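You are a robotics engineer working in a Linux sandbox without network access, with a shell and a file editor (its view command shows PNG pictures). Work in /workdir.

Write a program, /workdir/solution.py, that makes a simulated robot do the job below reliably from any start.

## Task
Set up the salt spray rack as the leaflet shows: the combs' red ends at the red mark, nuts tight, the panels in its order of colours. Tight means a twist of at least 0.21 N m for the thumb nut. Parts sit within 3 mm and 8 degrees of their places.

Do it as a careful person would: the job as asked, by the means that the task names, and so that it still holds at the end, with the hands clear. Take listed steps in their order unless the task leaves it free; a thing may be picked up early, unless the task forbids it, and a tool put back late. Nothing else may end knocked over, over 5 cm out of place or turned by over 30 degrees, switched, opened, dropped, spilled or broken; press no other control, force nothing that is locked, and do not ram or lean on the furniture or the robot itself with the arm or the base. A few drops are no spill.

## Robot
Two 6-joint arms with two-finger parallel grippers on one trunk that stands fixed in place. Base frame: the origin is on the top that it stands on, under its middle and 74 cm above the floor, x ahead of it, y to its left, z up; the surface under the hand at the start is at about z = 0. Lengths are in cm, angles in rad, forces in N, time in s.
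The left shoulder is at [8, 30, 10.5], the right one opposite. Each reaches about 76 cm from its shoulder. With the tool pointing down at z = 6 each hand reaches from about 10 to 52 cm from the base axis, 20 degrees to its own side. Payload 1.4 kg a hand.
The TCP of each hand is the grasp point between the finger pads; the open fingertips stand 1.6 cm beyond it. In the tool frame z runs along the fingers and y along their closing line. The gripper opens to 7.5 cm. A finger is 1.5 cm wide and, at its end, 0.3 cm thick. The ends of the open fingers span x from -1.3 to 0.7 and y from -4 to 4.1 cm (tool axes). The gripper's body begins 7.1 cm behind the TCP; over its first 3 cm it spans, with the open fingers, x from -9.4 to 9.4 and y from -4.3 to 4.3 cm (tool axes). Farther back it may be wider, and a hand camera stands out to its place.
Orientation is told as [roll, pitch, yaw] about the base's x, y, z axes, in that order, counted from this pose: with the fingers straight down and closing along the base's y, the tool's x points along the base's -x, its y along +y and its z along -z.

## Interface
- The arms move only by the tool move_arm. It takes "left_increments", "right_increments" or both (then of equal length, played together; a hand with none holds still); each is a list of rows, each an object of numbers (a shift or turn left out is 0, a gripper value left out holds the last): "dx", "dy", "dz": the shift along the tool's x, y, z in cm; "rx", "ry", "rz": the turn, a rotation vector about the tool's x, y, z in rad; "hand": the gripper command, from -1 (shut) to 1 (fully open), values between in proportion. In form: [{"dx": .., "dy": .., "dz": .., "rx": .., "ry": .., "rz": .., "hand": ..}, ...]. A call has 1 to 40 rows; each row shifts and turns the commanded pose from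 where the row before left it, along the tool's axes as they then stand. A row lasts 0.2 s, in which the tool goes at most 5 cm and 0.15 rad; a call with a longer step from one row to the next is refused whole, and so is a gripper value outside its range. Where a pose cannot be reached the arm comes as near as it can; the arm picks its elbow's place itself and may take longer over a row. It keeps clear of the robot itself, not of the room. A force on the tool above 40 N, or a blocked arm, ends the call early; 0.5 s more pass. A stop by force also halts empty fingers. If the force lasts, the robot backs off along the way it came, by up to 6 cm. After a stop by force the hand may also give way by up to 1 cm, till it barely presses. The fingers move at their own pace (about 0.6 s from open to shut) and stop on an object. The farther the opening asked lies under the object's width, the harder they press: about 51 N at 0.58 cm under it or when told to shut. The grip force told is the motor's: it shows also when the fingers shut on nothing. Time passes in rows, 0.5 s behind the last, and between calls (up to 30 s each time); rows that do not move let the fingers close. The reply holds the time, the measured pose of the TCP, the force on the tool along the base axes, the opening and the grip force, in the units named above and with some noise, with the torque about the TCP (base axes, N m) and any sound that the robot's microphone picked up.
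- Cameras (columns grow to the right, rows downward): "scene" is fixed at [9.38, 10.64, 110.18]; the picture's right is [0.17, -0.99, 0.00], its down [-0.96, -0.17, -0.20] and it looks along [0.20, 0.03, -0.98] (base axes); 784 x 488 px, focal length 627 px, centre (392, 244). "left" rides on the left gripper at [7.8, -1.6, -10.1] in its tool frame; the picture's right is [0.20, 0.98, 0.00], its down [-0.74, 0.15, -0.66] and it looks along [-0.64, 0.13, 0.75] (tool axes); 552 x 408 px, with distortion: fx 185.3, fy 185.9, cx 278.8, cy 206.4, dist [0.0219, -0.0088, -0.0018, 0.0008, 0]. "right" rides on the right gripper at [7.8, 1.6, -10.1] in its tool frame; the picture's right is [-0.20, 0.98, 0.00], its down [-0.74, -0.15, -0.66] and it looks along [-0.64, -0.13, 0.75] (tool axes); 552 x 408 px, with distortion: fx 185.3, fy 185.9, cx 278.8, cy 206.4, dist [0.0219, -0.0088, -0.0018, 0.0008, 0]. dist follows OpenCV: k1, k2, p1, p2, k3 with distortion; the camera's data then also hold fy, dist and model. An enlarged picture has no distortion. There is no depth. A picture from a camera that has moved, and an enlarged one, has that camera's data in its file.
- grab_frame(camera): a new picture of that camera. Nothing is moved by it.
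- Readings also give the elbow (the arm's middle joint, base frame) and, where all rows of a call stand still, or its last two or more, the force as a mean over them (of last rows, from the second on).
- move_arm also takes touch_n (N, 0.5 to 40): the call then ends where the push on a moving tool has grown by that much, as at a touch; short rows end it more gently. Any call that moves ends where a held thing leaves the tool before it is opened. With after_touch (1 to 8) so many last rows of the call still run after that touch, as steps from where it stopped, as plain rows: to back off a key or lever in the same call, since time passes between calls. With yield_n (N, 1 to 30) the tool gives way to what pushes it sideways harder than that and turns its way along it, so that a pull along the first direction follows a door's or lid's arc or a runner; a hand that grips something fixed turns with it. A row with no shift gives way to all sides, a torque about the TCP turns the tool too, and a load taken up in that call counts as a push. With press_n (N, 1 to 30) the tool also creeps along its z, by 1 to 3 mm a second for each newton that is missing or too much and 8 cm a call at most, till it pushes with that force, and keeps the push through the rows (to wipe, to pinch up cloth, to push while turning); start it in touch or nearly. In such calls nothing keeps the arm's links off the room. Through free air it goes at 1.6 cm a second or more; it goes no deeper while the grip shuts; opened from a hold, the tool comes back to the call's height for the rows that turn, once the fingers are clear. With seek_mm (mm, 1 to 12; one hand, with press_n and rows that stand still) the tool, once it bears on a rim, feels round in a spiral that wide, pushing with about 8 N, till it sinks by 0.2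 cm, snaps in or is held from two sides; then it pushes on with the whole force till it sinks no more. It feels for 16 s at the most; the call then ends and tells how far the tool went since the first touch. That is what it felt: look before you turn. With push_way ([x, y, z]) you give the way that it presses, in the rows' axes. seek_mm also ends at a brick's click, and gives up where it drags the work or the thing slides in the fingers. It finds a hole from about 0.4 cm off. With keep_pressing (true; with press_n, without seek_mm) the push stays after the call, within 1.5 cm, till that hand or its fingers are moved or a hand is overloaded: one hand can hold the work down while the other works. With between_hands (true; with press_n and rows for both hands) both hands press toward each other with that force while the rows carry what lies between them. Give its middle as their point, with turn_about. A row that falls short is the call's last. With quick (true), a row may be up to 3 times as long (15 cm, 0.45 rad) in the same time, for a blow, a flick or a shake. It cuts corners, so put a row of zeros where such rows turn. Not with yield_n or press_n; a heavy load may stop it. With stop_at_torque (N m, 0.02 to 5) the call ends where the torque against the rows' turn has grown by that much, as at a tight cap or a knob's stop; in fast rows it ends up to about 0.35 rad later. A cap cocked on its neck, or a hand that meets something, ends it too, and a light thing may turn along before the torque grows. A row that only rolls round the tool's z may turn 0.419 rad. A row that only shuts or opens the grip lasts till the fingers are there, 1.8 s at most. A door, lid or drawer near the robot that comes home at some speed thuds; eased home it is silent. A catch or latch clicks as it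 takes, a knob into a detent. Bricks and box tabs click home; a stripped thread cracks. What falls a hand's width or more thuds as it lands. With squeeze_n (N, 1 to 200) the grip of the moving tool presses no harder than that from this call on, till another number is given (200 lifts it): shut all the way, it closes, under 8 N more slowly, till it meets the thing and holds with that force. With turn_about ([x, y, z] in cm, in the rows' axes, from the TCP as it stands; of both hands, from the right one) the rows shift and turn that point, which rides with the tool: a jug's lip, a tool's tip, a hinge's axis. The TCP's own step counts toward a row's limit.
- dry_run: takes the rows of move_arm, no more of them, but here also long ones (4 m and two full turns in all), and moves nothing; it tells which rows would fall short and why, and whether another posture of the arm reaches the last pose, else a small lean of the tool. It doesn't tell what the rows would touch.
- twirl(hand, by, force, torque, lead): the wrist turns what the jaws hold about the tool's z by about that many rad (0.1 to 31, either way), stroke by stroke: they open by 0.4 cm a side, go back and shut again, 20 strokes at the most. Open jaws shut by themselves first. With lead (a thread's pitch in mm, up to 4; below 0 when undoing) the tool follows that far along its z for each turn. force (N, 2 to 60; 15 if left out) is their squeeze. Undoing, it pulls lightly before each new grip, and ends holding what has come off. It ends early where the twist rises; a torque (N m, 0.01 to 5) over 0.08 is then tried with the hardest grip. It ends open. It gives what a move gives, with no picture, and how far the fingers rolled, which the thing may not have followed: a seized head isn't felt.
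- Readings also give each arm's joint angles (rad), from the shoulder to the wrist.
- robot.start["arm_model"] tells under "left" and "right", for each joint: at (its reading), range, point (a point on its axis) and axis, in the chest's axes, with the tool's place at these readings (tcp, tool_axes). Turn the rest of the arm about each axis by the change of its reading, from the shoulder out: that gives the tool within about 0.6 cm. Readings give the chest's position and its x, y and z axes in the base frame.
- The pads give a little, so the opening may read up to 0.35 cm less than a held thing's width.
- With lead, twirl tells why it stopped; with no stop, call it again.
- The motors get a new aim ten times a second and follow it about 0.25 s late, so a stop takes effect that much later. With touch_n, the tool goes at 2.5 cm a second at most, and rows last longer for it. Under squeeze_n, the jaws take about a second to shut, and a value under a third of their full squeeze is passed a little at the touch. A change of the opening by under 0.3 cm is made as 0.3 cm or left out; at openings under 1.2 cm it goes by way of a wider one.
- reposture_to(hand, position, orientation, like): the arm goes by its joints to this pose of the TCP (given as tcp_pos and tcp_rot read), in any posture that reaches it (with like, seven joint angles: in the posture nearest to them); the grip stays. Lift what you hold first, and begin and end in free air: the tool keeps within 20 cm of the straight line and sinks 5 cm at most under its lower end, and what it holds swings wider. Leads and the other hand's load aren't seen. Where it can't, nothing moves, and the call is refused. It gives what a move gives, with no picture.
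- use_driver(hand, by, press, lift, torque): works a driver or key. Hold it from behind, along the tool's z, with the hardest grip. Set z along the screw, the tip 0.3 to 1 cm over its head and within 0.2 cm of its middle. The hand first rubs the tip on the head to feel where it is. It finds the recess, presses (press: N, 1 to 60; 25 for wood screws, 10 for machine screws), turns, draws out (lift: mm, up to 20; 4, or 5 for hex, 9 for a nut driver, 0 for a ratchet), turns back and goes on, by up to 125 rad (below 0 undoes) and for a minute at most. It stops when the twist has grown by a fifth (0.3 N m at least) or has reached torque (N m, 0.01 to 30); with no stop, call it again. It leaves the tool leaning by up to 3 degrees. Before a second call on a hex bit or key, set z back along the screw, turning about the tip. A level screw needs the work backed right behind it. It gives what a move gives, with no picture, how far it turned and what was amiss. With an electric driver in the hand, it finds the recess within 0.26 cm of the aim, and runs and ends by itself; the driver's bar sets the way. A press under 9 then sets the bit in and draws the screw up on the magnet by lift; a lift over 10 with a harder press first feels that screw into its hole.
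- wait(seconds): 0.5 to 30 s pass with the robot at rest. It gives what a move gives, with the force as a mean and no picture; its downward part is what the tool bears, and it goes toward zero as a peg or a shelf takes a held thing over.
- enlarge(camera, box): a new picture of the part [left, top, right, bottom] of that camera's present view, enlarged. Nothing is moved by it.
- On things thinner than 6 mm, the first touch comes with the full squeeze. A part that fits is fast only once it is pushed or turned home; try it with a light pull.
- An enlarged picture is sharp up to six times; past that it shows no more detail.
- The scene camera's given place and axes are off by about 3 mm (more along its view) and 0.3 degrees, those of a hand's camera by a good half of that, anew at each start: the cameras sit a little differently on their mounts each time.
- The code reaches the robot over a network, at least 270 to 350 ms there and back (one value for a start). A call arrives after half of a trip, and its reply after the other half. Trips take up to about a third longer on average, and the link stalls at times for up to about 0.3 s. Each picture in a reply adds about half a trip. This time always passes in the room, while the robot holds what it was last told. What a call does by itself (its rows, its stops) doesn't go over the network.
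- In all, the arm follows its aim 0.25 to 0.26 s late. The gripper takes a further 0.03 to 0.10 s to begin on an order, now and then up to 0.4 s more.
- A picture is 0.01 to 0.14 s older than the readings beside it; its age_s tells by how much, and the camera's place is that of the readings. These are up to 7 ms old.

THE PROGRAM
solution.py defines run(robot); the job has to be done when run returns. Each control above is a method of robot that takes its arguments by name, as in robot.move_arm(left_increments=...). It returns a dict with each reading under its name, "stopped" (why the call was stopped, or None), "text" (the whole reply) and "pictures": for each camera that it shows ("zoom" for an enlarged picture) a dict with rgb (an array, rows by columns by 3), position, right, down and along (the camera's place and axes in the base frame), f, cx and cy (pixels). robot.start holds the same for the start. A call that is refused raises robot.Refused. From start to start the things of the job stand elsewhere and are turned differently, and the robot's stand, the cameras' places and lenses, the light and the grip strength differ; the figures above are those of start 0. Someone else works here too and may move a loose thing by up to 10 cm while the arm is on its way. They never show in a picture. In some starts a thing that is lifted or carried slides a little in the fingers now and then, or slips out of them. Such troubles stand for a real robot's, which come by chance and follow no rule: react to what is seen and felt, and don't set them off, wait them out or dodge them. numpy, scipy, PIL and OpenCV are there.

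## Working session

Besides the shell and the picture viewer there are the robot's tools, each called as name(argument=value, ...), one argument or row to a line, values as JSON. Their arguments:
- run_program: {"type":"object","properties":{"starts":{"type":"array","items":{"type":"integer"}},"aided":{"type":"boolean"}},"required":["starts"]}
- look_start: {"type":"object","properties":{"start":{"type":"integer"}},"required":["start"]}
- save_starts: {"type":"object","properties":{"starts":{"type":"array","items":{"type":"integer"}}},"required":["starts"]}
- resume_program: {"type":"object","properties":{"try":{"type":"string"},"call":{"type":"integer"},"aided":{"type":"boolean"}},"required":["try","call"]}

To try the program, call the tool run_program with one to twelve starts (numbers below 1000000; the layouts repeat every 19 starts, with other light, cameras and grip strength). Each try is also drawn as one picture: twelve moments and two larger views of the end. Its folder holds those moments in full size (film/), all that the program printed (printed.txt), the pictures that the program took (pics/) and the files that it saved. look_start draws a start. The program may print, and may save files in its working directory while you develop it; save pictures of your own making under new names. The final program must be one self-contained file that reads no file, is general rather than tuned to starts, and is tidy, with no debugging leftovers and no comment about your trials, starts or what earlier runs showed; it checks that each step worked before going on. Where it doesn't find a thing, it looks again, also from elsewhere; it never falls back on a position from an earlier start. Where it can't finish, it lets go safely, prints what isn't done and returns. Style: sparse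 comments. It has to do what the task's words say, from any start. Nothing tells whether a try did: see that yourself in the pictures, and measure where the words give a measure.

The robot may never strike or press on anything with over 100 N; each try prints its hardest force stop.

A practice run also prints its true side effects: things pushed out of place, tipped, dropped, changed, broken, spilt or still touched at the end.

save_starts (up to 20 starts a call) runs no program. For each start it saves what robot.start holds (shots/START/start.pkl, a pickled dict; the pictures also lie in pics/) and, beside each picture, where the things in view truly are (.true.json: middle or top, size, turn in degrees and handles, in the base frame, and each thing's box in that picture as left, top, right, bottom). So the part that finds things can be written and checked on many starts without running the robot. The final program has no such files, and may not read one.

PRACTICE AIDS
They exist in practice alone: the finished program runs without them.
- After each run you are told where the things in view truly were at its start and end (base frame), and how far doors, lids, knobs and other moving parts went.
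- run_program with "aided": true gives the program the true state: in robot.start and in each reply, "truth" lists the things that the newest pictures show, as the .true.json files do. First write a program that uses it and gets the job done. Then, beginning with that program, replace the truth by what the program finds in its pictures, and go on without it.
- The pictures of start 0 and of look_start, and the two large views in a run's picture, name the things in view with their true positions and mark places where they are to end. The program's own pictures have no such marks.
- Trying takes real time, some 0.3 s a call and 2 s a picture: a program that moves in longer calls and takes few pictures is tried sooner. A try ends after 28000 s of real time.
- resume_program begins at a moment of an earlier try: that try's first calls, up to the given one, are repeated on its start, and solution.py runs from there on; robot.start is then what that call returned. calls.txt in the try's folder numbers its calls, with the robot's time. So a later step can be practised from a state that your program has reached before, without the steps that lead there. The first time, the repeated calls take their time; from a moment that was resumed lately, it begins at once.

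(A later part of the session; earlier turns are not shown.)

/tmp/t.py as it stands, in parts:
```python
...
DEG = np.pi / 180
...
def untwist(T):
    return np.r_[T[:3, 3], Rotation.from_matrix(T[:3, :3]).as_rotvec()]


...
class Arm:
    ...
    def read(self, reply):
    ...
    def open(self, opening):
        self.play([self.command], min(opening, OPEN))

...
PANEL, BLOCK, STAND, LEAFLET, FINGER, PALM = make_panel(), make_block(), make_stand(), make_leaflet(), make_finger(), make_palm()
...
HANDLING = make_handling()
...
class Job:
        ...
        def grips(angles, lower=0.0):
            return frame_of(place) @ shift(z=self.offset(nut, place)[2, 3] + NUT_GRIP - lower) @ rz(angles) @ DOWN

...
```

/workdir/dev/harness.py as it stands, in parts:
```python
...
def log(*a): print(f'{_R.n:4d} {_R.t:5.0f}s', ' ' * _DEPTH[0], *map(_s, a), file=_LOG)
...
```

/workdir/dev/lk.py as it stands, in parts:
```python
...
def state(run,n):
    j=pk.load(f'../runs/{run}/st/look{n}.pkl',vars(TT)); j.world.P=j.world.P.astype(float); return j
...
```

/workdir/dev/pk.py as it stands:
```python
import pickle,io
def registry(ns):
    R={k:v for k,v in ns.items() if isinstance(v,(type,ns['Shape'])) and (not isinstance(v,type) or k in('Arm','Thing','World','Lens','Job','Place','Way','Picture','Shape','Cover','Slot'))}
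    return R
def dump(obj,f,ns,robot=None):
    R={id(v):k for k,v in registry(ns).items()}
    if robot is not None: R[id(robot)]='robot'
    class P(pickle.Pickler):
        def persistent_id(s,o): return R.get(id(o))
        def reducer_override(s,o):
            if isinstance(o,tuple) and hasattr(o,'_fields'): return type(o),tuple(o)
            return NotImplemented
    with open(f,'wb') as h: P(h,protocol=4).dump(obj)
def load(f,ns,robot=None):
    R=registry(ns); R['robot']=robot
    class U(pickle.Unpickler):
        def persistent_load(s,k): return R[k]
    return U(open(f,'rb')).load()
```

run_program(
  starts=[19,20,21,22,23,25,27,28,29,31,32,35],
)

```text
start 19: the program ran to its end; ended at 216 s after 154 calls; force stops 0; side effects: fog bar0 is still touched; picture: runs/034_start19/film.png
truly, at the start (base frame, cm): rack base middle [27.7, 18.2, 2.5], turned -94.0 degrees; slotted comb middle [46.6, 37.8, 1.6], turned -103.0 degrees; clamp bar middle [34.9, -20.7, 0.5], turned 171.0 degrees; slotted comb middle [43.9, -2.0, 1.6], turned -90.0 degrees; clamp bar middle [6.5, -9.2, 0.5], turned 108.0 degrees; silver test panel middle [21.2, 47.1, 5.6], turned -61.0 degrees; red test panel middle [15.3, 57.6, 5.6], turned -61.0 degrees; gold test panel middle [25.1, 40.2, 5.6], turned -61.0 degrees; blue test panel middle [17.3, 54.1, 5.6], turned -61.0 degrees; black test panel middle [23.0, 43.9, 5.6], turned -61.0 degrees; green test panel middle [19.2, 50.6, 5.6], turned -61.0 degrees; fog cylinder middle [16.8, -8.6, 5.0], turned 79.0 degrees; fog funnel middle [37.3, -7.1, 4.7], turned 45.0 degrees; fog cylinder middle [25.6, -15.8, 5.0], turned 75.0 degrees; fog funnel middle [31.6, -30.7, 3.9], turned -169.0 degrees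; thumb nut middle [23.7, -4.1, 0.8], turned -50.0 degrees
truly, at the end (base frame, cm): rack base middle [27.7, 18.2, 2.5], turned -94.0 degrees; slotted comb middle [26.2, 18.4, 3.0], turned -94.0 degrees; clamp bar middle [10.9, -1.1, 33.4], turned 76.0 degrees; slotted comb middle [21.8, 18.7, 3.0], turned -94.0 degrees; clamp bar middle [6.5, -9.2, 0.5], turned 108.0 degrees; silver test panel middle [21.2, 47.1, 5.6], turned -61.0 degrees; red test panel middle [15.3, 57.6, 5.6], turned -61.0 degrees; gold test panel middle [25.1, 40.2, 5.6], turned -61.0 degrees; blue test panel middle [17.3, 54.1, 5.6], turned -61.0 degrees; black test panel middle [23.0, 43.9, 5.6], turned -61.0 degrees; green test panel middle [19.2, 50.6, 5.6], turned -61.0 degrees; fog cylinder middle [16.8, -8.6, 5.0], turned 79.0 degrees; fog funnel middle [37.3, -7.1, 4.7], turned 45.0 degrees; fog cylinder middle [25.6, -15.8, 5.0], turned 75.0 degrees; fog funnel middle [31.6, -30.7, 3.9], turned -169.0 degrees; thumb nut middle [23.7, -4.1, 0.8], turned -50.0 degrees
trying anew: no way to bring the bar to its place
trying anew: no way to bring the bar to its place
trying anew: no way to bring the bar to its place
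trying anew: no way to bring the bar to its place
trying anew: no way to bring the bar to its place
trying anew: no way to bring the bar to its place
trying anew: no way to bring the bar to its place
trying anew: no way to bring the bar to its place
trying anew: no way to bring the bar to its place
exit 154
missing ['funnel', 'funnel', 'cylinder', 'cylinder', 'nut', 'nut', 'bar', 'bar', 'red panel', 'blue panel', 'green panel', 'silver panel', 'black panel', 'gold panel'] 154

start 20: the program ran to its end; ended at 2190 s after 1453 calls; force stops 0; side effects: none; picture: runs/034_start20/film.png
truly, at the start (base frame, cm): rack base middle [31.1, 11.8, 2.5], turned -89.0 degrees; slotted comb middle [44.5, 28.6, 1.6], turned -81.0 degrees; slotted comb middle [49.4, -9.3, 1.6], turned -90.0 degrees; clamp bar middle [19.4, -23.6, 0.5], turned 121.0 degrees; silver test panel middle [30.8, 40.1, 5.6], turned -106.0 degrees; red test panel middle [34.1, 51.6, 5.6], turned -106.0 degrees; gold test panel middle [28.6, 32.4, 5.6], turned -106.0 degrees; blue test panel middle [33.0, 47.8, 5.6], turned -106.0 degrees; black test panel middle [29.8, 36.5, 5.6], turned -106.0 degrees; green test panel middle [31.9, 43.9, 5.6], turned -106.0 degrees; fog cylinder middle [39.8, -14.8, 5.0], turned -120.0 degrees; fog funnel middle [21.0, -12.4, 3.9], turned -113.0 degrees; fog cylinder middle [44.2, -22.8, 5.0], turned -71.0 degrees; fog funnel middle [32.1, -21.6, 3.9], turned 85.0 degrees; thumb nut middle [26.3, -33.8, 0.8], turned -25.0 degrees; thumb nut middle [16.1, -30.7, 0.8], turned -20.0 degrees
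truly, at the end (base frame, cm): rack base middle [31.1, 11.9, 2.5], turned -89.0 degrees; slotted comb middle [29.6, 11.8, 3.0], turned -89.0 degrees; clamp bar middle [27.0, 25.6, 2.9], turned 91.0 degrees; slotted comb middle [25.2, 11.7, 3.0], turned -89.0 degrees; clamp bar middle [27.7, -2.1, 2.9], turned 92.0 degrees; silver test panel middle [30.8, 40.3, 5.6], turned -106.0 degrees; red test panel middle [34.2, 51.8, 5.6], turned -106.0 degrees; gold test panel middle [28.6, 32.6, 5.6], turned -106.0 degrees; blue test panel middle [32.2, 47.9, 5.6], turned -106.0 degrees; black test panel middle [27.4, 5.9, 6.9], turned -90.0 degrees; green test panel middle [27.7, 2.4, 6.9], turned -90.0 degrees; fog cylinder middle [39.8, -14.8, 5.0], turned -120.0 degrees; fog funnel middle [21.0, -12.4, 3.9], turned -113.0 degrees; fog cylinder middle [44.2, -22.8, 5.0], turned -71.0 degrees; fog funnel middle [32.1, -21.6, 3.9], turned 85.0 degrees; thumb nut middle [27.0, 25.6, 4.2], turned 149.0 degrees
trying anew: the nut is not where it was
trying anew: the green panel does not go down in its place
trying anew: out of reach of the left arm
trying anew: the left arm was stopped: stopped in row 8 (left hand): the held thing left the tool; the commanded pose is now the measured one
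the blue panel has left the hand
trying anew: no way to bring the blue panel to its place
trying anew: no way to bring the blue panel to its place
trying anew: no way to bring the blue panel to its place
trying anew: no way to bring the blue panel to its place
trying anew: no way to bring the blue panel to its place
exit 1453
missing ['funnel', 'funnel', 'cylinder', 'cylinder', 'red panel', 'blue panel', 'silver panel', 'gold panel'] 1453

start 21: the program ran to its end; ended at 2749 s after 1943 calls; force stops 0; side effects: none; picture: runs/034_start21/film.png
truly, at the start (base frame, cm): rack base middle [33.5, 31.0, 2.5], turned -89.0 degrees; slotted comb middle [48.4, 43.5, 1.6], turned -90.0 degrees; clamp bar middle [31.3, 8.1, 0.5], turned 1.0 degrees; slotted comb middle [51.7, 20.5, 1.6], turned -89.0 degrees; clamp bar middle [44.5, 6.3, 0.5], turned -53.0 degrees; silver test panel middle [19.7, 59.1, 5.6], turned -65.0 degrees; red test panel middle [14.7, 70.0, 5.6], turned -65.0 degrees; gold test panel middle [23.1, 51.8, 5.6], turned -65.0 degrees; blue test panel middle [16.4, 66.4, 5.6], turned -65.0 degrees; black test panel middle [21.3, 55.8, 5.6], turned -65.0 degrees; green test panel middle [18.1, 62.7, 5.6], turned -65.0 degrees; fog cylinder middle [18.7, 23.7, 5.0], turned 48.0 degrees; fog funnel middle [22.9, 3.2, 3.9], turned 136.0 degrees; fog cylinder middle [22.2, -15.2, 5.0], turned 80.0 degrees; fog funnel middle [39.6, -4.3, 2.0], turned 135.0 degrees; thumb nut middle [1.4, 13.2, 0.8], turned 77.0 degrees
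truly, at the end (base frame, cm): rack base middle [33.5, 31.0, 2.5], turned -89.0 degrees; slotted comb middle [31.9, 31.0, 3.0], turned -89.0 degrees; clamp bar middle [29.6, 44.7, 2.9], turned 90.0 degrees; slotted comb middle [27.5, 31.0, 3.0], turned -89.0 degrees; clamp bar middle [29.9, 17.2, 2.9], turned -90.0 degrees; silver test panel middle [29.7, 39.1, 6.8], turned -89.0 degrees; red test panel middle [29.6, 35.6, 6.8], turned -89.0 degrees; gold test panel middle [29.8, 32.1, 6.8], turned -89.0 degrees; blue test panel middle [29.9, 28.6, 6.8], turned -89.0 degrees; black test panel middle [30.1, 25.1, 6.8], turned -89.0 degrees; green test panel middle [30.0, 21.6, 6.8], turned -89.0 degrees; fog cylinder middle [38.4, 38.6, 6.4], turned 77.0 degrees; fog funnel middle [38.6, 23.6, 11.1], turned -59.0 degrees; fog cylinder middle [38.6, 23.6, 6.4], turned 103.0 degrees; fog funnel middle [38.5, 38.6, 11.1], turned -32.0 degrees; thumb nut middle [29.9, 17.2, 4.2], turned 162.0 degrees
trying anew: the cylinder does not go into its place
trying anew: the cylinder does not go into its place
trying anew: the cylinder does not go into its place
trying anew: the cylinder does not go into its place
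the blue panel does not sit well
missing [] 1943

start 22: the program ran to its end; ended at 403 s after 278 calls; force stops 0; side effects: none; picture: runs/034_start22/film.png
truly, at the start (base frame, cm): rack base middle [25.4, 9.4, 2.5], turned -96.0 degrees; slotted comb middle [41.9, 30.3, 1.6], turned -95.0 degrees; clamp bar middle [20.9, -12.8, 0.5], turned -50.0 degrees; slotted comb middle [47.2, -6.1, 1.6], turned -93.0 degrees; clamp bar middle [7.8, -17.2, 0.5], turned -115.0 degrees; silver test panel middle [21.1, 42.8, 5.6], turned -107.0 degrees; red test panel middle [24.6, 54.3, 5.6], turned -107.0 degrees; gold test panel middle [18.7, 35.2, 5.6], turned -107.0 degrees; blue test panel middle [23.4, 50.5, 5.6], turned -107.0 degrees; black test panel middle [20.0, 39.3, 5.6], turned -107.0 degrees; green test panel middle [22.2, 46.7, 5.6], turned -107.0 degrees; fog cylinder middle [55.1, -20.7, 5.0], turned 89.0 degrees; fog funnel middle [22.7, -39.8, 3.9], turned 139.0 degrees; fog cylinder middle [36.3, -21.1, 5.0], turned -58.0 degrees; fog funnel middle [42.2, -39.1, 3.9], turned -168.0 degrees; thumb nut middle [15.8, -24.7, 0.8], turned 171.0 degrees
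truly, at the end (base frame, cm): rack base middle [25.4, 9.4, 2.5], turned -96.0 degrees; slotted comb middle [23.8, 9.5, 3.0], turned -96.0 degrees; clamp bar middle [23.1, 23.5, 2.9], turned -96.0 degrees; slotted comb middle [19.5, 10.0, 3.0], turned -96.0 degrees; clamp bar middle [7.8, -17.2, 0.5], turned -115.0 degrees; silver test panel middle [21.1, 42.8, 5.6], turned -107.0 degrees; red test panel middle [24.6, 54.3, 5.6], turned -107.0 degrees; gold test panel middle [18.7, 35.2, 5.6], turned -107.0 degrees; blue test panel middle [23.4, 50.5, 5.6], turned -107.0 degrees; black test panel middle [20.0, 39.3, 5.6], turned -107.0 degrees; green test panel middle [22.2, 46.7, 5.6], turned -107.0 degrees; fog cylinder middle [55.1, -20.7, 5.0], turned 89.0 degrees; fog funnel middle [22.7, -39.8, 3.9], turned 139.0 degrees; fog cylinder middle [36.3, -21.1, 5.0], turned -58.0 degrees; fog funnel middle [42.2, -39.1, 3.9], turned -168.0 degrees; thumb nut middle [15.8, -24.7, 0.8], turned 171.0 degrees
trying anew: the left arm was stopped: stopped in row 8 (left hand): the held thing left the tool; the commanded pose is now the measured one
the comb has left the hand
trying anew: the right arm would fall short
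trying anew: the right arm would fall short
trying anew: the right arm would fall short
trying anew: out of reach of the right arm
trying anew: out of reach of the right arm
trying anew: out of reach of the right arm
trying anew: out of reach of the left arm
trying anew: out of reach of the right arm
exit 278
missing ['funnel', 'funnel', 'cylinder', 'cylinder', 'nut', 'nut', 'bar', 'red panel', 'blue panel', 'green panel', 'silver panel', 'black panel', 'gold panel'] 278

start 23: the program ran to its end; ended at 2845 s after 2008 calls; force stops 0; side effects: none; picture: runs/034_start23/film.png
truly, at the start (base frame, cm): rack base middle [31.1, 21.8, 2.5], turned -89.0 degrees; slotted comb middle [45.7, 44.0, 1.6], turned -79.0 degrees; clamp bar middle [27.8, -31.6, 0.5], turned 45.0 degrees; slotted comb middle [43.5, 7.3, 1.6], turned -89.0 degrees; clamp bar middle [34.7, -7.8, 0.5], turned 92.0 degrees; silver test panel middle [27.9, 53.1, 5.6], turned -70.0 degrees; red test panel middle [23.8, 64.4, 5.6], turned -70.0 degrees; gold test panel middle [30.7, 45.6, 5.6], turned -70.0 degrees; blue test panel middle [25.2, 60.6, 5.6], turned -70.0 degrees; black test panel middle [29.2, 49.6, 5.6], turned -70.0 degrees; green test panel middle [26.6, 56.8, 5.6], turned -70.0 degrees; fog cylinder middle [33.9, -0.2, 5.0], turned 18.0 degrees; fog funnel middle [21.9, -0.8, 3.9], turned -82.0 degrees; fog cylinder middle [54.3, -4.4, 5.0], turned 124.0 degrees; fog funnel middle [43.5, -19.7, 3.9], turned -154.0 degrees; thumb nut middle [13.8, -1.6, 0.8], turned 7.0 degrees
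truly, at the end (base frame, cm): rack base middle [31.1, 21.9, 2.5], turned -89.0 degrees; slotted comb middle [29.6, 21.9, 3.0], turned -89.0 degrees; clamp bar middle [27.7, 8.0, 2.9], turned 92.0 degrees; slotted comb middle [25.2, 21.8, 3.0], turned -89.0 degrees; silver test panel middle [27.3, 29.9, 6.8], turned -89.0 degrees; red test panel middle [27.3, 26.4, 6.8], turned -89.0 degrees; gold test panel middle [27.3, 22.9, 6.8], turned -89.0 degrees; blue test panel middle [27.5, 19.4, 6.8], turned -89.0 degrees; black test panel middle [27.4, 15.9, 6.8], turned -89.0 degrees; green test panel middle [27.6, 12.4, 6.8], turned -89.0 degrees; fog cylinder middle [36.0, 29.5, 6.4], turned 21.0 degrees; fog funnel middle [36.0, 29.5, 11.0], turned -69.0 degrees; fog cylinder middle [36.3, 14.6, 6.4], turned 156.0 degrees; fog funnel middle [36.3, 14.6, 11.1], turned -126.0 degrees; thumb nut middle [27.7, 8.0, 4.2], turned 14.0 degrees; thumb nut middle [27.0, 35.6, 4.2], turned -171.0 degrees
trying anew: the cylinder does not go into its place
trying anew: the cylinder does not go into its place
trying anew: the funnel does not go down in its place
trying anew: the funnel does not go down in its place
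trying anew: the funnel does not go down in its place
missing [] 2008

start 25: the program ran to its end; ended at 1905 s after 1280 calls; force stops 0; side effects: fog cylinder1 is still touched; picture: runs/034_start25/film.png
truly, at the start (base frame, cm): rack base middle [31.2, 22.8, 2.5], turned -87.0 degrees; slotted comb middle [45.8, 47.2, 1.6], turned -91.0 degrees; clamp bar middle [30.1, -1.2, 0.5], turned 163.0 degrees; slotted comb middle [45.4, 15.3, 1.6], turned -91.0 degrees; clamp bar middle [38.4, -1.5, 0.5], turned 76.0 degrees; silver test panel middle [26.0, 52.8, 5.6], turned -53.0 degrees; red test panel middle [18.7, 62.3, 5.6], turned -53.0 degrees; gold test panel middle [30.9, 46.4, 5.6], turned -53.0 degrees; blue test panel middle [21.2, 59.1, 5.6], turned -53.0 degrees; black test panel middle [28.3, 49.9, 5.6], turned -53.0 degrees; green test panel middle [23.6, 56.0, 5.6], turned -53.0 degrees; fog cylinder middle [15.4, 16.3, 5.0], turned 50.0 degrees; fog funnel middle [15.4, -11.2, 3.9], turned 86.0 degrees; fog cylinder middle [27.5, -26.2, 5.0], turned -126.0 degrees; fog funnel middle [32.0, -11.8, 3.9], turned -96.0 degrees; thumb nut middle [24.6, -8.8, 0.8], turned 171.0 degrees
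truly, at the end (base frame, cm): rack base middle [31.1, 22.8, 2.5], turned -87.0 degrees; slotted comb middle [25.3, 22.6, 3.0], turned -87.0 degrees; clamp bar middle [28.1, 8.8, 2.9], turned -87.0 degrees; slotted comb middle [29.6, 22.8, 3.0], turned -87.0 degrees; clamp bar middle [26.7, 36.5, 2.9], turned 92.0 degrees; silver test panel middle [26.9, 30.8, 6.8], turned -87.0 degrees; red test panel middle [27.3, 27.3, 6.8], turned -87.0 degrees; gold test panel middle [27.5, 23.8, 6.8], turned -87.0 degrees; blue test panel middle [27.4, 20.3, 6.8], turned -87.0 degrees; black test panel middle [27.6, 16.8, 6.8], turned -87.0 degrees; green test panel middle [27.8, 13.3, 6.8], turned -87.0 degrees; fog cylinder middle [35.8, 30.5, 6.4], turned 68.0 degrees; fog funnel middle [15.4, -11.2, 3.9], turned 86.0 degrees; fog cylinder middle [36.6, 15.3, 8.7], turned -59.0 degrees; fog funnel middle [32.0, -11.8, 3.9], turned -96.0 degrees; thumb nut middle [26.8, 36.4, 4.2], turned -31.0 degrees
trying anew: out of reach of the right arm
trying anew: the right arm does not get there
trying anew: the right arm does not get there
trying anew: the right arm does not get there
trying anew: the right arm does not get there
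trying anew: the right arm does not get there
trying anew: the right arm does not get there
trying anew: the right arm does not get there
trying anew: the right arm does not get there
exit 1280
missing ['funnel', 'funnel', 'cylinder'] 1280

start 27: the program ran to its end; ended at 1614 s after 1296 calls; force stops 0; side effects: fog bar1 is still touched; picture: runs/034_start27/film.png
truly, at the start (base frame, cm): rack base middle [25.6, -20.7, 2.5], turned -106.0 degrees; slotted comb middle [43.3, 3.2, 1.6], turned -95.0 degrees; clamp bar middle [28.7, -69.7, 0.5], turned 97.0 degrees; slotted comb middle [46.8, -41.5, 1.6], turned -99.0 degrees; clamp bar middle [21.6, -49.3, 0.5], turned -178.0 degrees; silver test panel middle [21.3, 8.4, 5.6], turned -125.0 degrees; red test panel middle [28.3, 18.1, 5.6], turned -125.0 degrees; gold test panel middle [16.7, 1.8, 5.6], turned -125.0 degrees; blue test panel middle [26.0, 14.9, 5.6], turned -125.0 degrees; black test panel middle [19.2, 5.4, 5.6], turned -125.0 degrees; green test panel middle [23.6, 11.6, 5.6], turned -125.0 degrees; fog cylinder middle [4.9, -57.4, 5.0], turned 11.0 degrees; fog funnel middle [34.9, -51.7, 3.9], turned 23.0 degrees; fog cylinder middle [14.9, -59.3, 5.0], turned 24.0 degrees; fog funnel middle [41.3, -65.2, 3.9], turned 92.0 degrees; thumb nut middle [33.7, -43.8, 0.8], turned -72.0 degrees
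truly, at the end (base frame, cm): rack base middle [25.7, -20.7, 2.5], turned -106.0 degrees; slotted comb middle [20.0, -19.1, 3.0], turned -106.0 degrees; clamp bar middle [25.8, -6.5, 2.9], turned 75.0 degrees; slotted comb middle [24.2, -20.4, 3.0], turned -106.0 degrees; clamp bar middle [12.2, -8.4, 4.8], turned -104.0 degrees; silver test panel middle [21.3, 8.4, 5.6], turned -125.0 degrees; red test panel middle [28.3, 18.1, 5.6], turned -125.0 degrees; gold test panel middle [16.7, 1.8, 5.6], turned -125.0 degrees; blue test panel middle [26.0, 14.9, 5.6], turned -125.0 degrees; black test panel middle [19.2, 5.4, 5.6], turned -125.0 degrees; green test panel middle [23.6, 11.6, 5.6], turned -125.0 degrees; fog cylinder middle [4.9, -57.4, 5.0], turned 11.0 degrees; fog funnel middle [34.9, -51.7, 3.9], turned 23.0 degrees; fog cylinder middle [14.9, -59.3, 5.0], turned 24.0 degrees; fog funnel middle [41.3, -65.2, 3.9], turned 92.0 degrees; thumb nut middle [33.7, -43.8, 0.8], turned -72.0 degrees
trying anew: the comb does not go into its place
trying anew: the comb does not go into its place
trying anew: the comb does not go into its place
trying anew: the bar is not where it was
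trying anew: the right arm would fall short
trying anew: the fingers do not get round the bar
trying anew: the fingers do not get round the bar
trying anew: the right arm would fall short
trying anew: no way to bring the bar to its place
exit 1296
missing ['funnel', 'funnel', 'cylinder', 'cylinder', 'nut', 'nut', 'bar', 'red panel', 'blue panel', 'green panel', 'silver panel', 'black panel', 'gold panel'] 1296

start 28: the program ran to its end; ended at 2334 s after 1677 calls; force stops 0; side effects: none; picture: runs/034_start28/film.png
truly, at the start (base frame, cm): rack base middle [24.8, 32.4, 2.5], turned -92.0 degrees; slotted comb middle [40.7, 47.7, 1.6], turned -91.0 degrees; clamp bar middle [24.1, 3.0, 0.5], turned 94.0 degrees; slotted comb middle [36.9, 10.8, 1.6], turned -91.0 degrees; clamp bar middle [1.6, 15.7, 0.5], turned -75.0 degrees; silver test panel middle [27.2, 61.6, 5.6], turned -83.0 degrees; red test panel middle [25.8, 73.5, 5.6], turned -83.0 degrees; gold test panel middle [28.1, 53.6, 5.6], turned -83.0 degrees; blue test panel middle [26.3, 69.5, 5.6], turned -83.0 degrees; black test panel middle [27.6, 57.9, 5.6], turned -83.0 degrees; green test panel middle [26.8, 65.5, 5.6], turned -83.0 degrees; fog cylinder middle [48.0, -1.9, 5.0], turned 171.0 degrees; fog funnel middle [18.1, -19.5, 3.9], turned -11.0 degrees; fog cylinder middle [39.5, -21.6, 5.0], turned -32.0 degrees; fog funnel middle [28.7, 6.9, 3.9], turned 134.0 degrees; thumb nut middle [12.1, 2.1, 0.8], turned 42.0 degrees
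truly, at the end (base frame, cm): rack base middle [24.7, 32.4, 2.5], turned -92.0 degrees; slotted comb middle [23.2, 32.4, 3.0], turned -92.0 degrees; clamp bar middle [20.4, 18.7, 2.9], turned -93.0 degrees; slotted comb middle [18.9, 32.6, 3.0], turned -93.0 degrees; clamp bar middle [21.6, 46.3, 2.9], turned 87.0 degrees; silver test panel middle [21.2, 40.6, 6.8], turned -92.0 degrees; red test panel middle [21.1, 37.1, 6.8], turned 88.0 degrees; gold test panel middle [21.0, 33.6, 6.8], turned -92.0 degrees; blue test panel middle [20.9, 30.1, 6.8], turned -92.0 degrees; black test panel middle [20.8, 26.6, 6.8], turned -92.0 degrees; green test panel middle [20.5, 23.1, 6.8], turned -92.0 degrees; fog cylinder middle [30.2, 39.7, 6.4], turned -171.0 degrees; fog funnel middle [29.6, 24.7, 11.0], turned 11.0 degrees; fog cylinder middle [29.6, 24.7, 6.4], turned 41.0 degrees; fog funnel middle [30.2, 39.7, 11.0], turned -171.0 degrees; thumb nut middle [20.4, 18.8, 4.2], turned -32.0 degrees
trying anew: the cylinder does not go into its place
missing [] 1677

start 29: the program ran to its end; ended at 2999 s after 2277 calls; force stops 0; side effects: fog panel0 is still touched; picture: runs/034_start29/film.png
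truly, at the start (base frame, cm): rack base middle [30.9, -10.6, 2.5], turned -91.0 degrees; slotted comb middle [47.4, -1.1, 1.6], turned -91.0 degrees; clamp bar middle [24.1, -50.0, 0.5], turned -3.0 degrees; slotted comb middle [43.4, -21.7, 1.6], turned -87.0 degrees; clamp bar middle [45.1, -48.6, 0.5], turned 67.0 degrees; silver test panel middle [26.1, 19.5, 5.6], turned -73.0 degrees; red test panel middle [22.5, 31.0, 5.6], turned -73.0 degrees; gold test panel middle [28.5, 11.9, 5.6], turned -73.0 degrees; blue test panel middle [23.7, 27.2, 5.6], turned -73.0 degrees; black test panel middle [27.2, 16.0, 5.6], turned -73.0 degrees; green test panel middle [24.9, 23.3, 5.6], turned -73.0 degrees; fog cylinder middle [14.8, 2.9, 5.0], turned 15.0 degrees; fog cylinder middle [14.2, -59.6, 5.0], turned 164.0 degrees; fog funnel middle [35.5, -58.2, 3.9], turned 49.0 degrees; thumb nut middle [17.2, -44.9, 0.8], turned -37.0 degrees; thumb nut middle [13.5, -52.9, 0.8], turned 121.0 degrees
truly, at the end (base frame, cm): rack base middle [30.9, -10.7, 2.5], turned -91.0 degrees; slotted comb middle [25.0, -10.5, 3.0], turned -91.0 degrees; clamp bar middle [27.5, 3.2, 2.9], turned 89.0 degrees; slotted comb middle [29.4, -10.6, 3.0], turned -91.0 degrees; clamp bar middle [27.0, -24.4, 2.9], turned 89.0 degrees; silver test panel middle [29.1, 11.9, 6.7], turned -76.0 degrees; red test panel middle [24.3, 26.7, 5.6], turned -76.0 degrees; gold test panel middle [27.2, -9.5, 6.8], turned -91.0 degrees; blue test panel middle [25.4, 22.9, 5.6], turned -76.0 degrees; black test panel middle [27.2, -16.5, 6.8], turned -91.0 degrees; green test panel middle [26.4, 19.0, 5.6], turned -76.0 degrees; fog cylinder middle [14.8, 2.9, 5.0], turned 15.0 degrees; fog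 funnel middle [22.7, -34.9, 3.9], turned -150.0 degrees; fog cylinder middle [14.2, -59.6, 5.0], turned 164.0 degrees; fog funnel middle [35.5, -58.2, 3.9], turned 49.0 degrees; thumb nut middle [27.5, 3.2, 4.2], turned 13.0 degrees
trying anew: the fingers do not get round the nut
trying anew: the silver panel does not go down in its place
trying anew: the silver panel does not go down in its place
trying anew: the silver panel does not go down in its place
trying anew: the silver panel does not go down in its place
trying anew: the silver panel does not go down in its place
trying anew: the silver panel does not go down in its place
trying anew: the silver panel does not go down in its place
trying anew: the silver panel does not go into its place
exit 2277
missing ['funnel', 'funnel', 'cylinder', 'cylinder', 'red panel', 'blue panel', 'green panel', 'silver panel'] 2277

start 31: the program ran to its end; ended at 3251 s after 2462 calls; force stops 0; side effects: fog panel0 is still touched; picture: runs/034_start31/film.png
truly, at the start (base frame, cm): rack base middle [28.1, 30.7, 2.5], turned -92.0 degrees; slotted comb middle [42.9, 48.7, 1.6], turned -88.0 degrees; clamp bar middle [12.8, 13.9, 0.5], turned 114.0 degrees; slotted comb middle [43.0, 14.3, 1.6], turned -85.0 degrees; clamp bar middle [12.1, -15.8, 0.5], turned -51.0 degrees; silver test panel middle [18.8, 60.5, 5.6], turned -123.0 degrees; red test panel middle [25.4, 70.5, 5.6], turned -123.0 degrees; gold test panel middle [14.5, 53.8, 5.6], turned -123.0 degrees; blue test panel middle [23.2, 67.2, 5.6], turned -123.0 degrees; black test panel middle [16.8, 57.4, 5.6], turned -123.0 degrees; green test panel middle [21.0, 63.8, 5.6], turned -123.0 degrees; fog cylinder middle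 [24.5, 8.4, 5.0], turned 34.0 degrees; fog funnel middle [31.5, -22.6, 3.9], turned 133.0 degrees; fog cylinder middle [12.4, -0.9, 5.0], turned 56.0 degrees; fog funnel middle [33.6, 3.0, 3.9], turned -100.0 degrees; thumb nut middle [21.2, -1.2, 0.8], turned 94.0 degrees
truly, at the end (base frame, cm): rack base middle [28.2, 31.0, 2.5], turned -93.0 degrees; slotted comb middle [22.3, 31.3, 3.0], turned -93.0 degrees; clamp bar middle [25.2, 45.0, 2.9], turned 87.0 degrees; slotted comb middle [26.8, 31.1, 3.0], turned -93.0 degrees; clamp bar middle [23.9, 17.5, 2.9], turned 87.0 degrees; silver test panel middle [25.2, 38.4, 9.7], turned 88.0 degrees; red test panel middle [25.4, 70.5, 5.6], turned -123.0 degrees; gold test panel middle [24.7, 32.4, 6.9], turned 88.0 degrees; blue test panel middle [24.7, 28.9, 6.9], turned 88.0 degrees; black test panel middle [24.3, 25.4, 6.9], turned 88.0 degrees; green test panel middle [24.1, 21.9, 6.9], turned 88.0 degrees; fog cylinder middle [24.7, 8.2, 5.0], turned 38.0 degrees; fog funnel middle [31.5, -22.6, 3.9], turned 133.0 degrees; fog cylinder middle [12.4, -0.9, 5.0], turned 56.0 degrees; fog funnel middle [33.6, 3.0, 3.9], turned -100.0 degrees; thumb nut middle [25.2, 45.0, 4.2], turned -156.0 degrees
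trying anew: the nut is not where it was
trying anew: the silver panel does not go down in its place
trying anew: the silver panel does not go down in its place
trying anew: the silver panel does not go down in its place
trying anew: the silver panel does not go down in its place
trying anew: the silver panel does not go down in its place
trying anew: the silver panel does not go down in its place
trying anew: the silver panel does not go down in its place
trying anew: the silver panel does not go down in its place
exit 2462
missing ['funnel', 'funnel', 'cylinder', 'cylinder', 'red panel', 'silver panel'] 2462

start 32: the program ran to its end; ended at 2434 s after 1829 calls; force stops 0; side effects: fog panel0 is still touched; picture: runs/034_start32/film.png
truly, at the start (base frame, cm): rack base middle [32.1, -20.1, 2.5], turned -88.0 degrees; slotted comb middle [43.9, -1.8, 1.6], turned -88.0 degrees; clamp bar middle [39.0, -44.4, 0.5], turned 99.0 degrees; slotted comb middle [46.2, -35.5, 1.6], turned -88.0 degrees; clamp bar middle [18.6, -25.9, 0.5], turned -178.0 degrees; silver test panel middle [20.0, 10.6, 5.6], turned -108.0 degrees; red test panel middle [23.7, 22.0, 5.6], turned -108.0 degrees; gold test panel middle [17.6, 2.9, 5.6], turned -108.0 degrees; blue test panel middle [22.5, 18.2, 5.6], turned -108.0 degrees; black test panel middle [18.9, 7.1, 5.6], turned -108.0 degrees; green test panel middle [21.3, 14.4, 5.6], turned -108.0 degrees; fog cylinder middle [45.3, -62.9, 5.0], turned 73.0 degrees; fog funnel middle [28.5, -47.6, 3.9], turned 165.0 degrees; fog cylinder middle [17.4, -67.9, 5.0], turned 136.0 degrees; fog funnel middle [16.2, -52.4, 3.9], turned -94.0 degrees; thumb nut middle [9.8, -52.6, 0.8], turned 91.0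 degrees
truly, at the end (base frame, cm): rack base middle [32.1, -20.1, 2.5], turned -88.0 degrees; slotted comb middle [26.2, -20.3, 3.0], turned -88.0 degrees; clamp bar middle [28.8, -33.9, 2.9], turned 93.0 degrees; slotted comb middle [30.5, -20.1, 3.0], turned -88.0 degrees; silver test panel middle [17.3, 3.6, 6.7], turned 70.0 degrees; red test panel middle [24.0, 22.2, 5.6], turned -109.0 degrees; gold test panel middle [28.2, -19.1, 6.8], turned -88.0 degrees; blue test panel middle [22.7, 18.5, 5.6], turned -109.0 degrees; black test panel middle [19.0, 7.6, 5.6], turned -109.0 degrees; green test panel middle [21.4, 14.7, 5.6], turned -109.0 degrees; fog cylinder middle [45.3, -62.9, 5.0], turned 73.0 degrees; fog funnel middle [28.5, -47.6, 3.9], turned 165.0 degrees; fog cylinder middle [17.4, -67.9, 5.0], turned 136.0 degrees; fog funnel middle [16.2, -52.4, 3.9], turned -94.0 degrees; thumb nut middle [28.8, -34.0, 4.2], turned 162.0 degrees; panel block middle [20.9, 13.0, 1.2], turned -109.0 degrees
trying anew: the silver panel does not go down in its place
trying anew: the silver panel does not go down in its place
trying anew: the silver panel does not go down in its place
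trying anew: the silver panel does not go down in its place
trying anew: the silver panel does not go down in its place
trying anew: the silver panel does not go down in its place
trying anew: the silver panel does not go down in its place
trying anew: the silver panel does not go down in its place
trying anew: the silver panel does not go down in its place
exit 1829
missing ['funnel', 'funnel', 'cylinder', 'cylinder', 'red panel', 'blue panel', 'green panel', 'silver panel', 'black panel'] 1829

start 35: the program ran to its end; ended at 1617 s after 1140 calls; force stops 0; side effects: none; picture: runs/034_start35/film.png
truly, at the start (base frame, cm): rack base middle [20.2, -2.9, 2.5], turned 86.0 degrees; slotted comb middle [46.4, 18.8, 1.6], turned -101.0 degrees; clamp bar middle [33.2, -26.8, 0.5], turned 30.0 degrees; slotted comb middle [49.5, -30.0, 1.6], turned 87.0 degrees; clamp bar middle [41.6, -39.6, 0.5], turned 27.0 degrees; silver test panel middle [34.7, 28.3, 5.6], turned -89.0 degrees; red test panel middle [34.5, 40.3, 5.6], turned -89.0 degrees; gold test panel middle [34.8, 20.3, 5.6], turned -89.0 degrees; blue test panel middle [34.6, 36.3, 5.6], turned -89.0 degrees; black test panel middle [34.7, 24.7, 5.6], turned -89.0 degrees; green test panel middle [34.6, 32.3, 5.6], turned -89.0 degrees; fog cylinder middle [36.1, -5.5, 5.0], turned -102.0 degrees; fog funnel middle [30.6, -52.7, 3.9], turned -52.0 degrees; fog cylinder middle [34.8, -15.3, 5.0], turned -108.0 degrees; thumb nut middle [26.8, -44.0, 0.8], turned -38.0 degrees; thumb nut middle [11.0, -41.4, 0.8], turned 53.0 degrees
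truly, at the end (base frame, cm): rack base middle [20.2, -3.0, 2.5], turned 86.0 degrees; slotted comb middle [21.7, -3.1, 3.0], turned 86.0 degrees; clamp bar middle [24.9, 10.5, 2.9], turned -93.0 degrees; slotted comb middle [26.1, -3.4, 3.0], turned 86.0 degrees; clamp bar middle [22.9, -17.0, 2.9], turned 86.0 degrees; silver test panel middle [34.7, 28.3, 5.6], turned -89.0 degrees; red test panel middle [34.5, 40.3, 5.6], turned -89.0 degrees; gold test panel middle [34.8, 20.3, 5.6], turned -89.0 degrees; blue test panel middle [34.6, 36.3, 5.6], turned -89.0 degrees; black test panel middle [34.7, 24.7, 5.6], turned -89.0 degrees; green test panel middle [34.2, 32.3, 5.6], turned -89.0 degrees; fog cylinder middle [36.1, -5.5, 5.0], turned -102.0 degrees; fog funnel middle [30.6, -52.7, 3.9], turned -52.0 degrees; fog cylinder middle [34.8, -15.3, 5.0], turned -108.0 degrees; fog funnel middle [24.4, -27.8, 3.9], turned 161.0 degrees; thumb nut middle [23.0, -17.0, 4.2], turned -24.0 degrees
trying anew: the nut is not where it was
trying anew: the nut does not go into its place
trying anew: the left arm was stopped: stopped in row 10 (left hand): the held thing left the tool; the commanded pose is now the measured one
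the green panel has left the hand
trying anew: no way to bring the green panel to its place
trying anew: no way to bring the green panel to its place
trying anew: no way to bring the green panel to its place
trying anew: no way to bring the green panel to its place
trying anew: no way to bring the green panel to its place
trying anew: no way to bring the green panel to its place
exit 1140
missing ['funnel', 'funnel', 'cylinder', 'cylinder', 'gold panel', 'black panel', 'silver panel', 'green panel', 'blue panel', 'red panel'] 1140
```

```bash
cd /workdir/runs; ls 034_start31; cat > ../dev/lg.sh <<'E'
#!/bin/bash
# lg.sh RUN FROM TO [extra-exclude]
awk -v a=$2 -v b=$3 '$1>=a && $1<=b' /workdir/runs/$1/log.txt | grep -v "${4:- glide\| open\| shut\| look \| park}" | sed -E 's/ +/ /g; s/place\([a-z]+ \[[^]]*\]\)//; s/ sd .*//; s/\[ /[/g; s/ \]/]/g' | cut -c1-${W:-150}
E
chmod +x ../dev/lg.sh; for r in 29 31 32; do grep -n "TROUBLE" 034_start$r/log.txt | grep insert | head -2; done; n=$(grep "insert TROUBLE the silver" 034_start32/log.txt | head -1 | awk '{print $1}'); ../dev/lg.sh 034_start32 $((n-110)) $n | head -60
```

```text
calls.txt
film
film.png
log.txt
pics
printed.txt
solution.py
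st
708:1392  1893s   insert TROUBLE the silver panel does not go down in its place
800:1525  2062s   insert TROUBLE the silver panel does not go down in its place
743:1418  1952s   insert TROUBLE the silver panel does not go down in its place
834:1548  2118s   insert TROUBLE the silver panel does not go down in its place
535:1254  1733s   insert TROUBLE the silver panel does not go down in its place
593:1307  1805s   insert TROUBLE the silver panel does not go down in its place
1147 1578s settle 0.27
1150 1582s check_hold right
1151 1582s plan gold panel19 [0.38 way(0.0 right f88 t0 o0.0) [[0. 0. 0.]]]
1151 1582s insert* gold panel19  [0. 0. 0.]
1151 1582s bring right gold panel19  [0. 0. 0.]
1153 1589s travel right [29.53 -22.65 16.85] [1. -4. 9. -13. 22. -1.]
1155 1589s = watch True [0.68 0.04 6.51] [0.11 -0.8 -0.04]
1157 1594s enter right gold panel19  .
1158 1594s = watch True [0.27 0.12 3.09] [-0.08 -0.39 -0.22]
1166 1607s settle 3.03
1167 1607s = watch True [-0.1 0.06 2.88] [0.42 -0.25 0.62]
1167 1607s settle 0.78
1169 1610s touch -0.59 [0.14 -0.24 1.81] [-2.48 -0.04 -0.37] aim [0. 0. 0.]
1169 1610s push_home right gold panel19  .
1172 1614s line_up right gold panel19  .
1173 1614s = watch True [0.02 0.07 0.38] [-0.07 0.15 -0.35]
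1174 1616s settle 0.39
1175 1616s = watch True [0.01 -0.1 0.2] [-0.41 -0.72 0.66]
1177 1620s settle 0.62
1178 1620s = watch True [0.03 -0.02 0.19] [-0.29 -0.87 0.15]
1180 1623s = watch True [0.03 -0.14 -0.04] [-1.1 -0.64 0.04]
1180 1623s leave right gold panel19 
1181 1625s let_go right gold panel19
1185 1629s = watch True [-0.07 -0.11 0.] [-0.23 2.77 0.12]
1185 1629s plan green panel16 [10.05 way(0.2 left f21 t1 o2.2) [[0. 0. 0.]]]
1185 1629s plan black panel18 [10.03 way(0.1 left f95 t1 o2.2) [[0. 0. 0.]]]
1185 1629s plan blue panel15 [9.86 way(0.1 left f86 t0 o2.2) [[0. 0. 0.]]]
1185 1629s plan red panel14 [9.73 way(0.2 left f21 t1 o2.2) [[0. 0. 0.]]]
1185 1629s plan silver panel17 [4.37 way(3.1 right f239 t0 o2.2) [[0. 0. 0.]]]
1185 1629s deliver* [silver panel17] 
1185 1629s plan silver panel17 [4.45 way(3.1 right f239 t0 o2.2) [[0. 0. 0.]]]
1185 1629s pick* silver panel17 way(3.1 right f239 t0 o2.2)
1185 1629s grasp silver panel17 way(3.1 right f239 t0 o2.2)
1188 1641s travel right [21.56 10.3 11.87] [76. 34. -28. -8. -4. 87.]
1196 1650s settle 0.54
1199 1654s check_hold right
1200 1654s plan silver panel17 [0.96 way(0.0 right f239 t0 o0.0) [[0. 0. 0.]]]
1200 1654s insert* silver panel17  [0. 0. 0.]
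1200 1654s bring right silver panel17  [0. 0. 0.]
1202 1662s travel right [26.63 -15.19 15.53] [18. 1. 10. -12. 23. -14.]
1204 1662s = watch True [0.25 -0.31 6.2] [5.1 -0.44 0.25]
1206 1668s enter right silver panel17  .
1207 1668s = watch True [-0.1 -0.09 2.6] [0.99 -0.37 -0.2]
1216 1681s settle 3.05
1218 1683s touch -0.58 [0.12 -0.05 1.91] [-0.89 0.19 -0.74] aim [0. 0. 0.]
1218 1683s push_home right silver panel17  .
1222 1688s = watch True [-0.14 -0.01 1.48] [0.1 0.6 -0.18]
1224 1691s = watch True [-0.14 -0.01 1.44] [0.09 0.59 -0.04]
1224 1691s draw_out right silver panel17  0.50
1226 1695s enter right silver panel17  .
1227 1695s = watch True [-0.07 -0.02 2.58] [-0.22 0.55 0.48]
1229 1699s settle 0.87
1231 1701s touch -0.47 [-0.02 -0.07 2.] [-1.25 0.3 -0.62] aim [0. 0. 0.]
1231 1701s push_home right silver panel17  .
1235 1705s = watch True [-0.13 -0.05 1.41] [-0.03 0.42 -0.24]
1237 1708s = watch True [-0.13 -0.04 1.38] [-0.03 0.42 -0.1]
1237 1708s draw_out right silver panel17  0.50
1239 1712s enter right silver panel17  .
1240 1712s = watch True [-0.06 -0.11 2.53] [-0.47 0.39 0.27]
1243 1718s settle 0.75
```

```bash
cd /workdir/dev; cat lk.py | head -30; python lk.py 034_start32 1204 1222 1222r 1224r
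```

```text
from viz import *
import pk,json,os
def state(run,n):
    j=pk.load(f'../runs/{run}/st/look{n}.pkl',vars(TT)); j.world.P=j.world.P.astype(float); return j
def data(run,n):
    L=sorted(glob.glob(f'../runs/{run}/pics/*.json')); base=int(open(f'../runs/{run}/calls.txt').readline().split()[0])
    looks=sorted(int(f.split('look')[-1][:-4]) for f in glob.glob(f'../runs/{run}/st/look*.pkl'))
    L=[f for f in L if not f.split('/')[-1].startswith('000')]; L.sort(key=lambda f:int(f.split('/')[-1].split('_')[0]))
    f=L[len(L)-len(looks)+looks.index(n)]; d=json.load(open(f)); d['rgb']=cv2.imread(f[:-4]+'png')[:,:,::-1].copy(); return d
def picture(run,n):
    j=state(run,n); w=j.world; d=data(run,n)
    eye=min(w.cameras.values(),key=lambda c:norm((c.lens.given if c.parent is None else c.parent.tool(c.parent.q)@c.mount)[:3,3]-d['position']))
    p=Picture(d,eye)
    if eye.parent: eye.parent.note(eye.parent.q,p.given@inv(eye.mount))
    w.age(); return j,p
if __name__=='__main__':
    ims=[]; run=sys.argv[1]
    for a in sys.argv[2:]:
        raw=a.endswith('r'); n=int(a.rstrip('rb')); j,p=picture(run,n)
        if not raw and not a.endswith('b'): j.world.review(p)
        im=overlay(j.world,p,552/p.size[0]) if not raw else cv2.resize(p.rgb,None,fx=552/p.size[0],fy=552/p.size[0]); cv2.putText(im,a,(4,16),0,0.6,(255,255,0),2); ims.append(im)
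    tile(ims,2)
```

View /workdir/view/s.png

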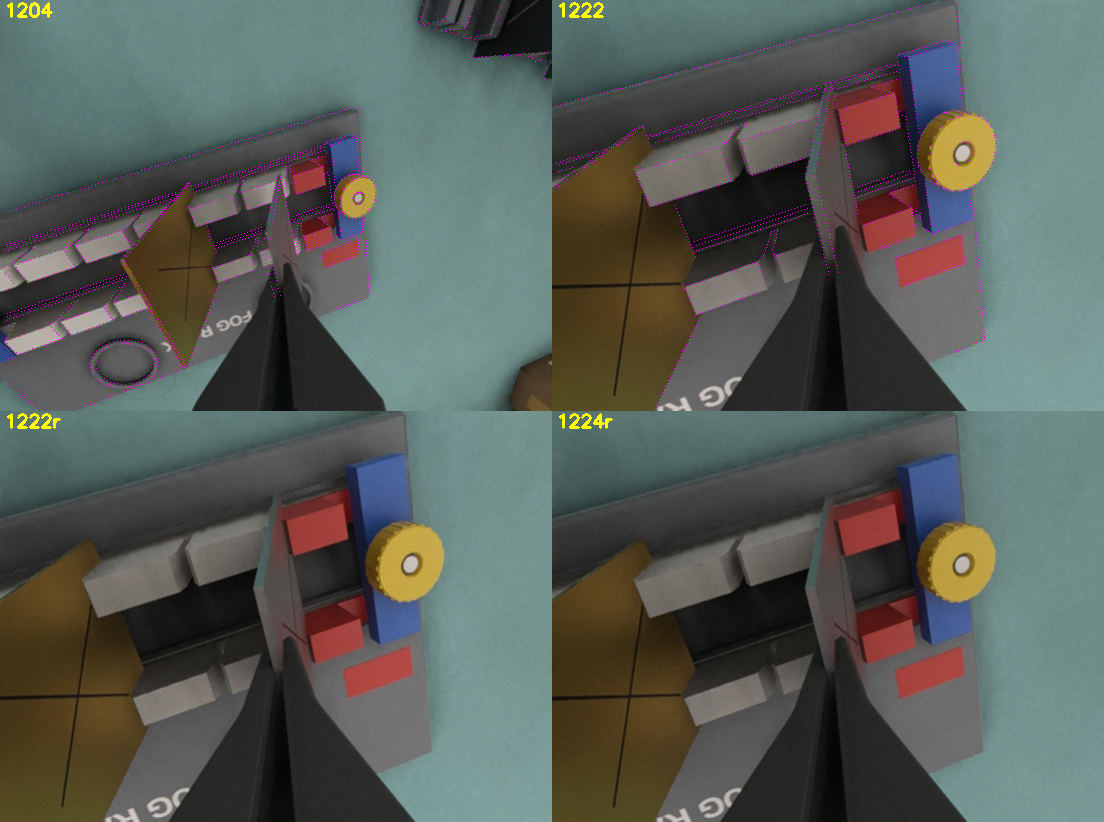

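```bash
cd /workdir/dev; export OMP_NUM_THREADS=1 OPENBLAS_NUM_THREADS=1; cat > hist.py <<'E'
from lk import *
run,idx,a,b=sys.argv[1],int(sys.argv[2]),int(sys.argv[3]),int(sys.argv[4]); last=None
for n in sorted(int(f.split('look')[-1][:-4]) for f in glob.glob(f'../runs/{run}/st/look*.pkl')):
    if a<=n<=b:
        j=state(run,n); t=j.world.things[idx]
        if t.local is None: s='None'
        else:
            M=t.local
            if isinstance(t.parent,Arm): M=HANDLING[t.shape].grips[t.parent.family]@M
            d=untwist(M); s=f"{getattr(t.parent,'name',t.parent)} {d[:3].round(2)} {(d[3:]/DEG).round(1)}"
        if s!=last: print(n,s)
        last=s
E
python hist.py 034_start32 17 0 1230 | tail -32; python - <<'E'
exec(open('/tmp/t.py').read())
print(HANDLING[PANEL].grips[239].round(2))
E
```

```text
7 block [2.  0.  0.6] [0. 0. 0.]
8 block [2.01 0.01 0.6 ] [-0.   0.8  0.1]
10 block [2.   0.02 0.6 ] [0.  1.7 0. ]
13 block [2.   0.02 0.6 ] [0. 2. 0.]
16 block [ 1.98 -0.07  0.59] [0.3 2.  0.4]
19 block [ 1.98 -0.07  0.59] [0.2 2.  0.4]
22 block [ 1.98 -0.03  0.58] [0.  1.9 0.4]
74 block [ 1.96 -0.03  0.63] [0.2 1.7 0.5]
99 block [ 1.96 -0.04  0.63] [0.2 1.7 0.5]
130 block [ 1.96 -0.03  0.63] [0.2 1.8 0.5]
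138 block [ 1.96 -0.03  0.63] [0.2 1.7 0.5]
145 block [ 1.96 -0.03  0.63] [0.2 1.8 0.5]
155 block [ 1.96 -0.03  0.63] [0.2 1.7 0.5]
202 block [ 1.95 -0.04  0.63] [0.2 1.7 0.5]
1141 block [1.95 0.01 0.64] [-0.1  1.8  0.5]
1144 block [1.95 0.01 0.64] [-0.1  1.8  0.6]
1155 block [1.95 0.01 0.64] [-0.1  1.8  0.5]
1190 block [1.95 0.01 0.64] [-0.1  1.9  0.3]
1193 block [1.95 0.01 0.64] [-0.1  1.9  0.2]
1200 right [0.   0.06 0.04] [ 0.1 -0.  -0. ]
1203 right [ 0.05  1.15 -0.38] [5.5 0.  1. ]
1204 right [ 0.04  1.2  -0.41] [ 5.7 -0.   0.5]
1207 right [ 0.05  1.4  -0.51] [0.4 0.1 0.1]
1222 right [ 0.06  1.5  -0.76] [-0.9  0.8  0.2]
1224 right [ 0.08  1.51 -0.83] [-0.8  0.7  0.3]
1227 right [ 0.08  1.5  -0.86] [-0.8  0.7  0.4]
[[ 0.    1.    0.   -0.  ]
 [ 0.99 -0.    0.14  2.1 ]
 [ 0.14 -0.   -0.99  7.69]
 [ 0.    0.    0.    1.  ]]
```

```bash
cd /workdir/dev; export OMP_NUM_THREADS=1 OPENBLAS_NUM_THREADS=1; cat fv.py; python fv.py 034_start32:1200:17 034_start32:1207:17
```

```text
from lk import *
ims=[]
for a in sys.argv[1:]:
    run,n,k=a.split(':'); j,p=picture(run,int(n)); w=j.world; t=w.things[int(k)]
    if not t.known: continue
    w.bearings(p)
    M,H=w.relative(t,p.eye); C=2*H@w.P@H.T+spread(0.03,0.1); cover=w.cover(p.eye,[t])
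    fs=[Fit(p,t.shape,M,C+s*w.slack(t),cover,c) for s,c in ((0,0),(1,0),(1,3),(1,6),(9,6))]
    f=max(fs,key=lambda f:f.quality)
    print(a,f.points,[round(g.quality,2) for g in fs],round(f.contrast,2),f.shifted[:3],f.shifted[3:]/DEG)
    im=fitview(p,f,2); s=400/max(im.shape[:2]); ims.append(cv2.resize(im,None,fx=s,fy=s,interpolation=cv2.INTER_AREA))
tile(ims,3 if len(ims)>4 else 2)
034_start32:1200:17 63 [np.float64(0.65), np.float64(0.7), np.float64(0.7), np.float64(0.65), np.float64(0.65)] 0.1 [ 0.03  1.01 -1.2 ] [3.89 0.12 1.04]
034_start32:1207:17 151 [np.float64(0.69), np.float64(0.68), np.float64(0.91), np.float64(0.91), np.float64(0.81)] -0.3 [ 0.    0.05 -0.57] [-1.13  0.61  0.08]
```

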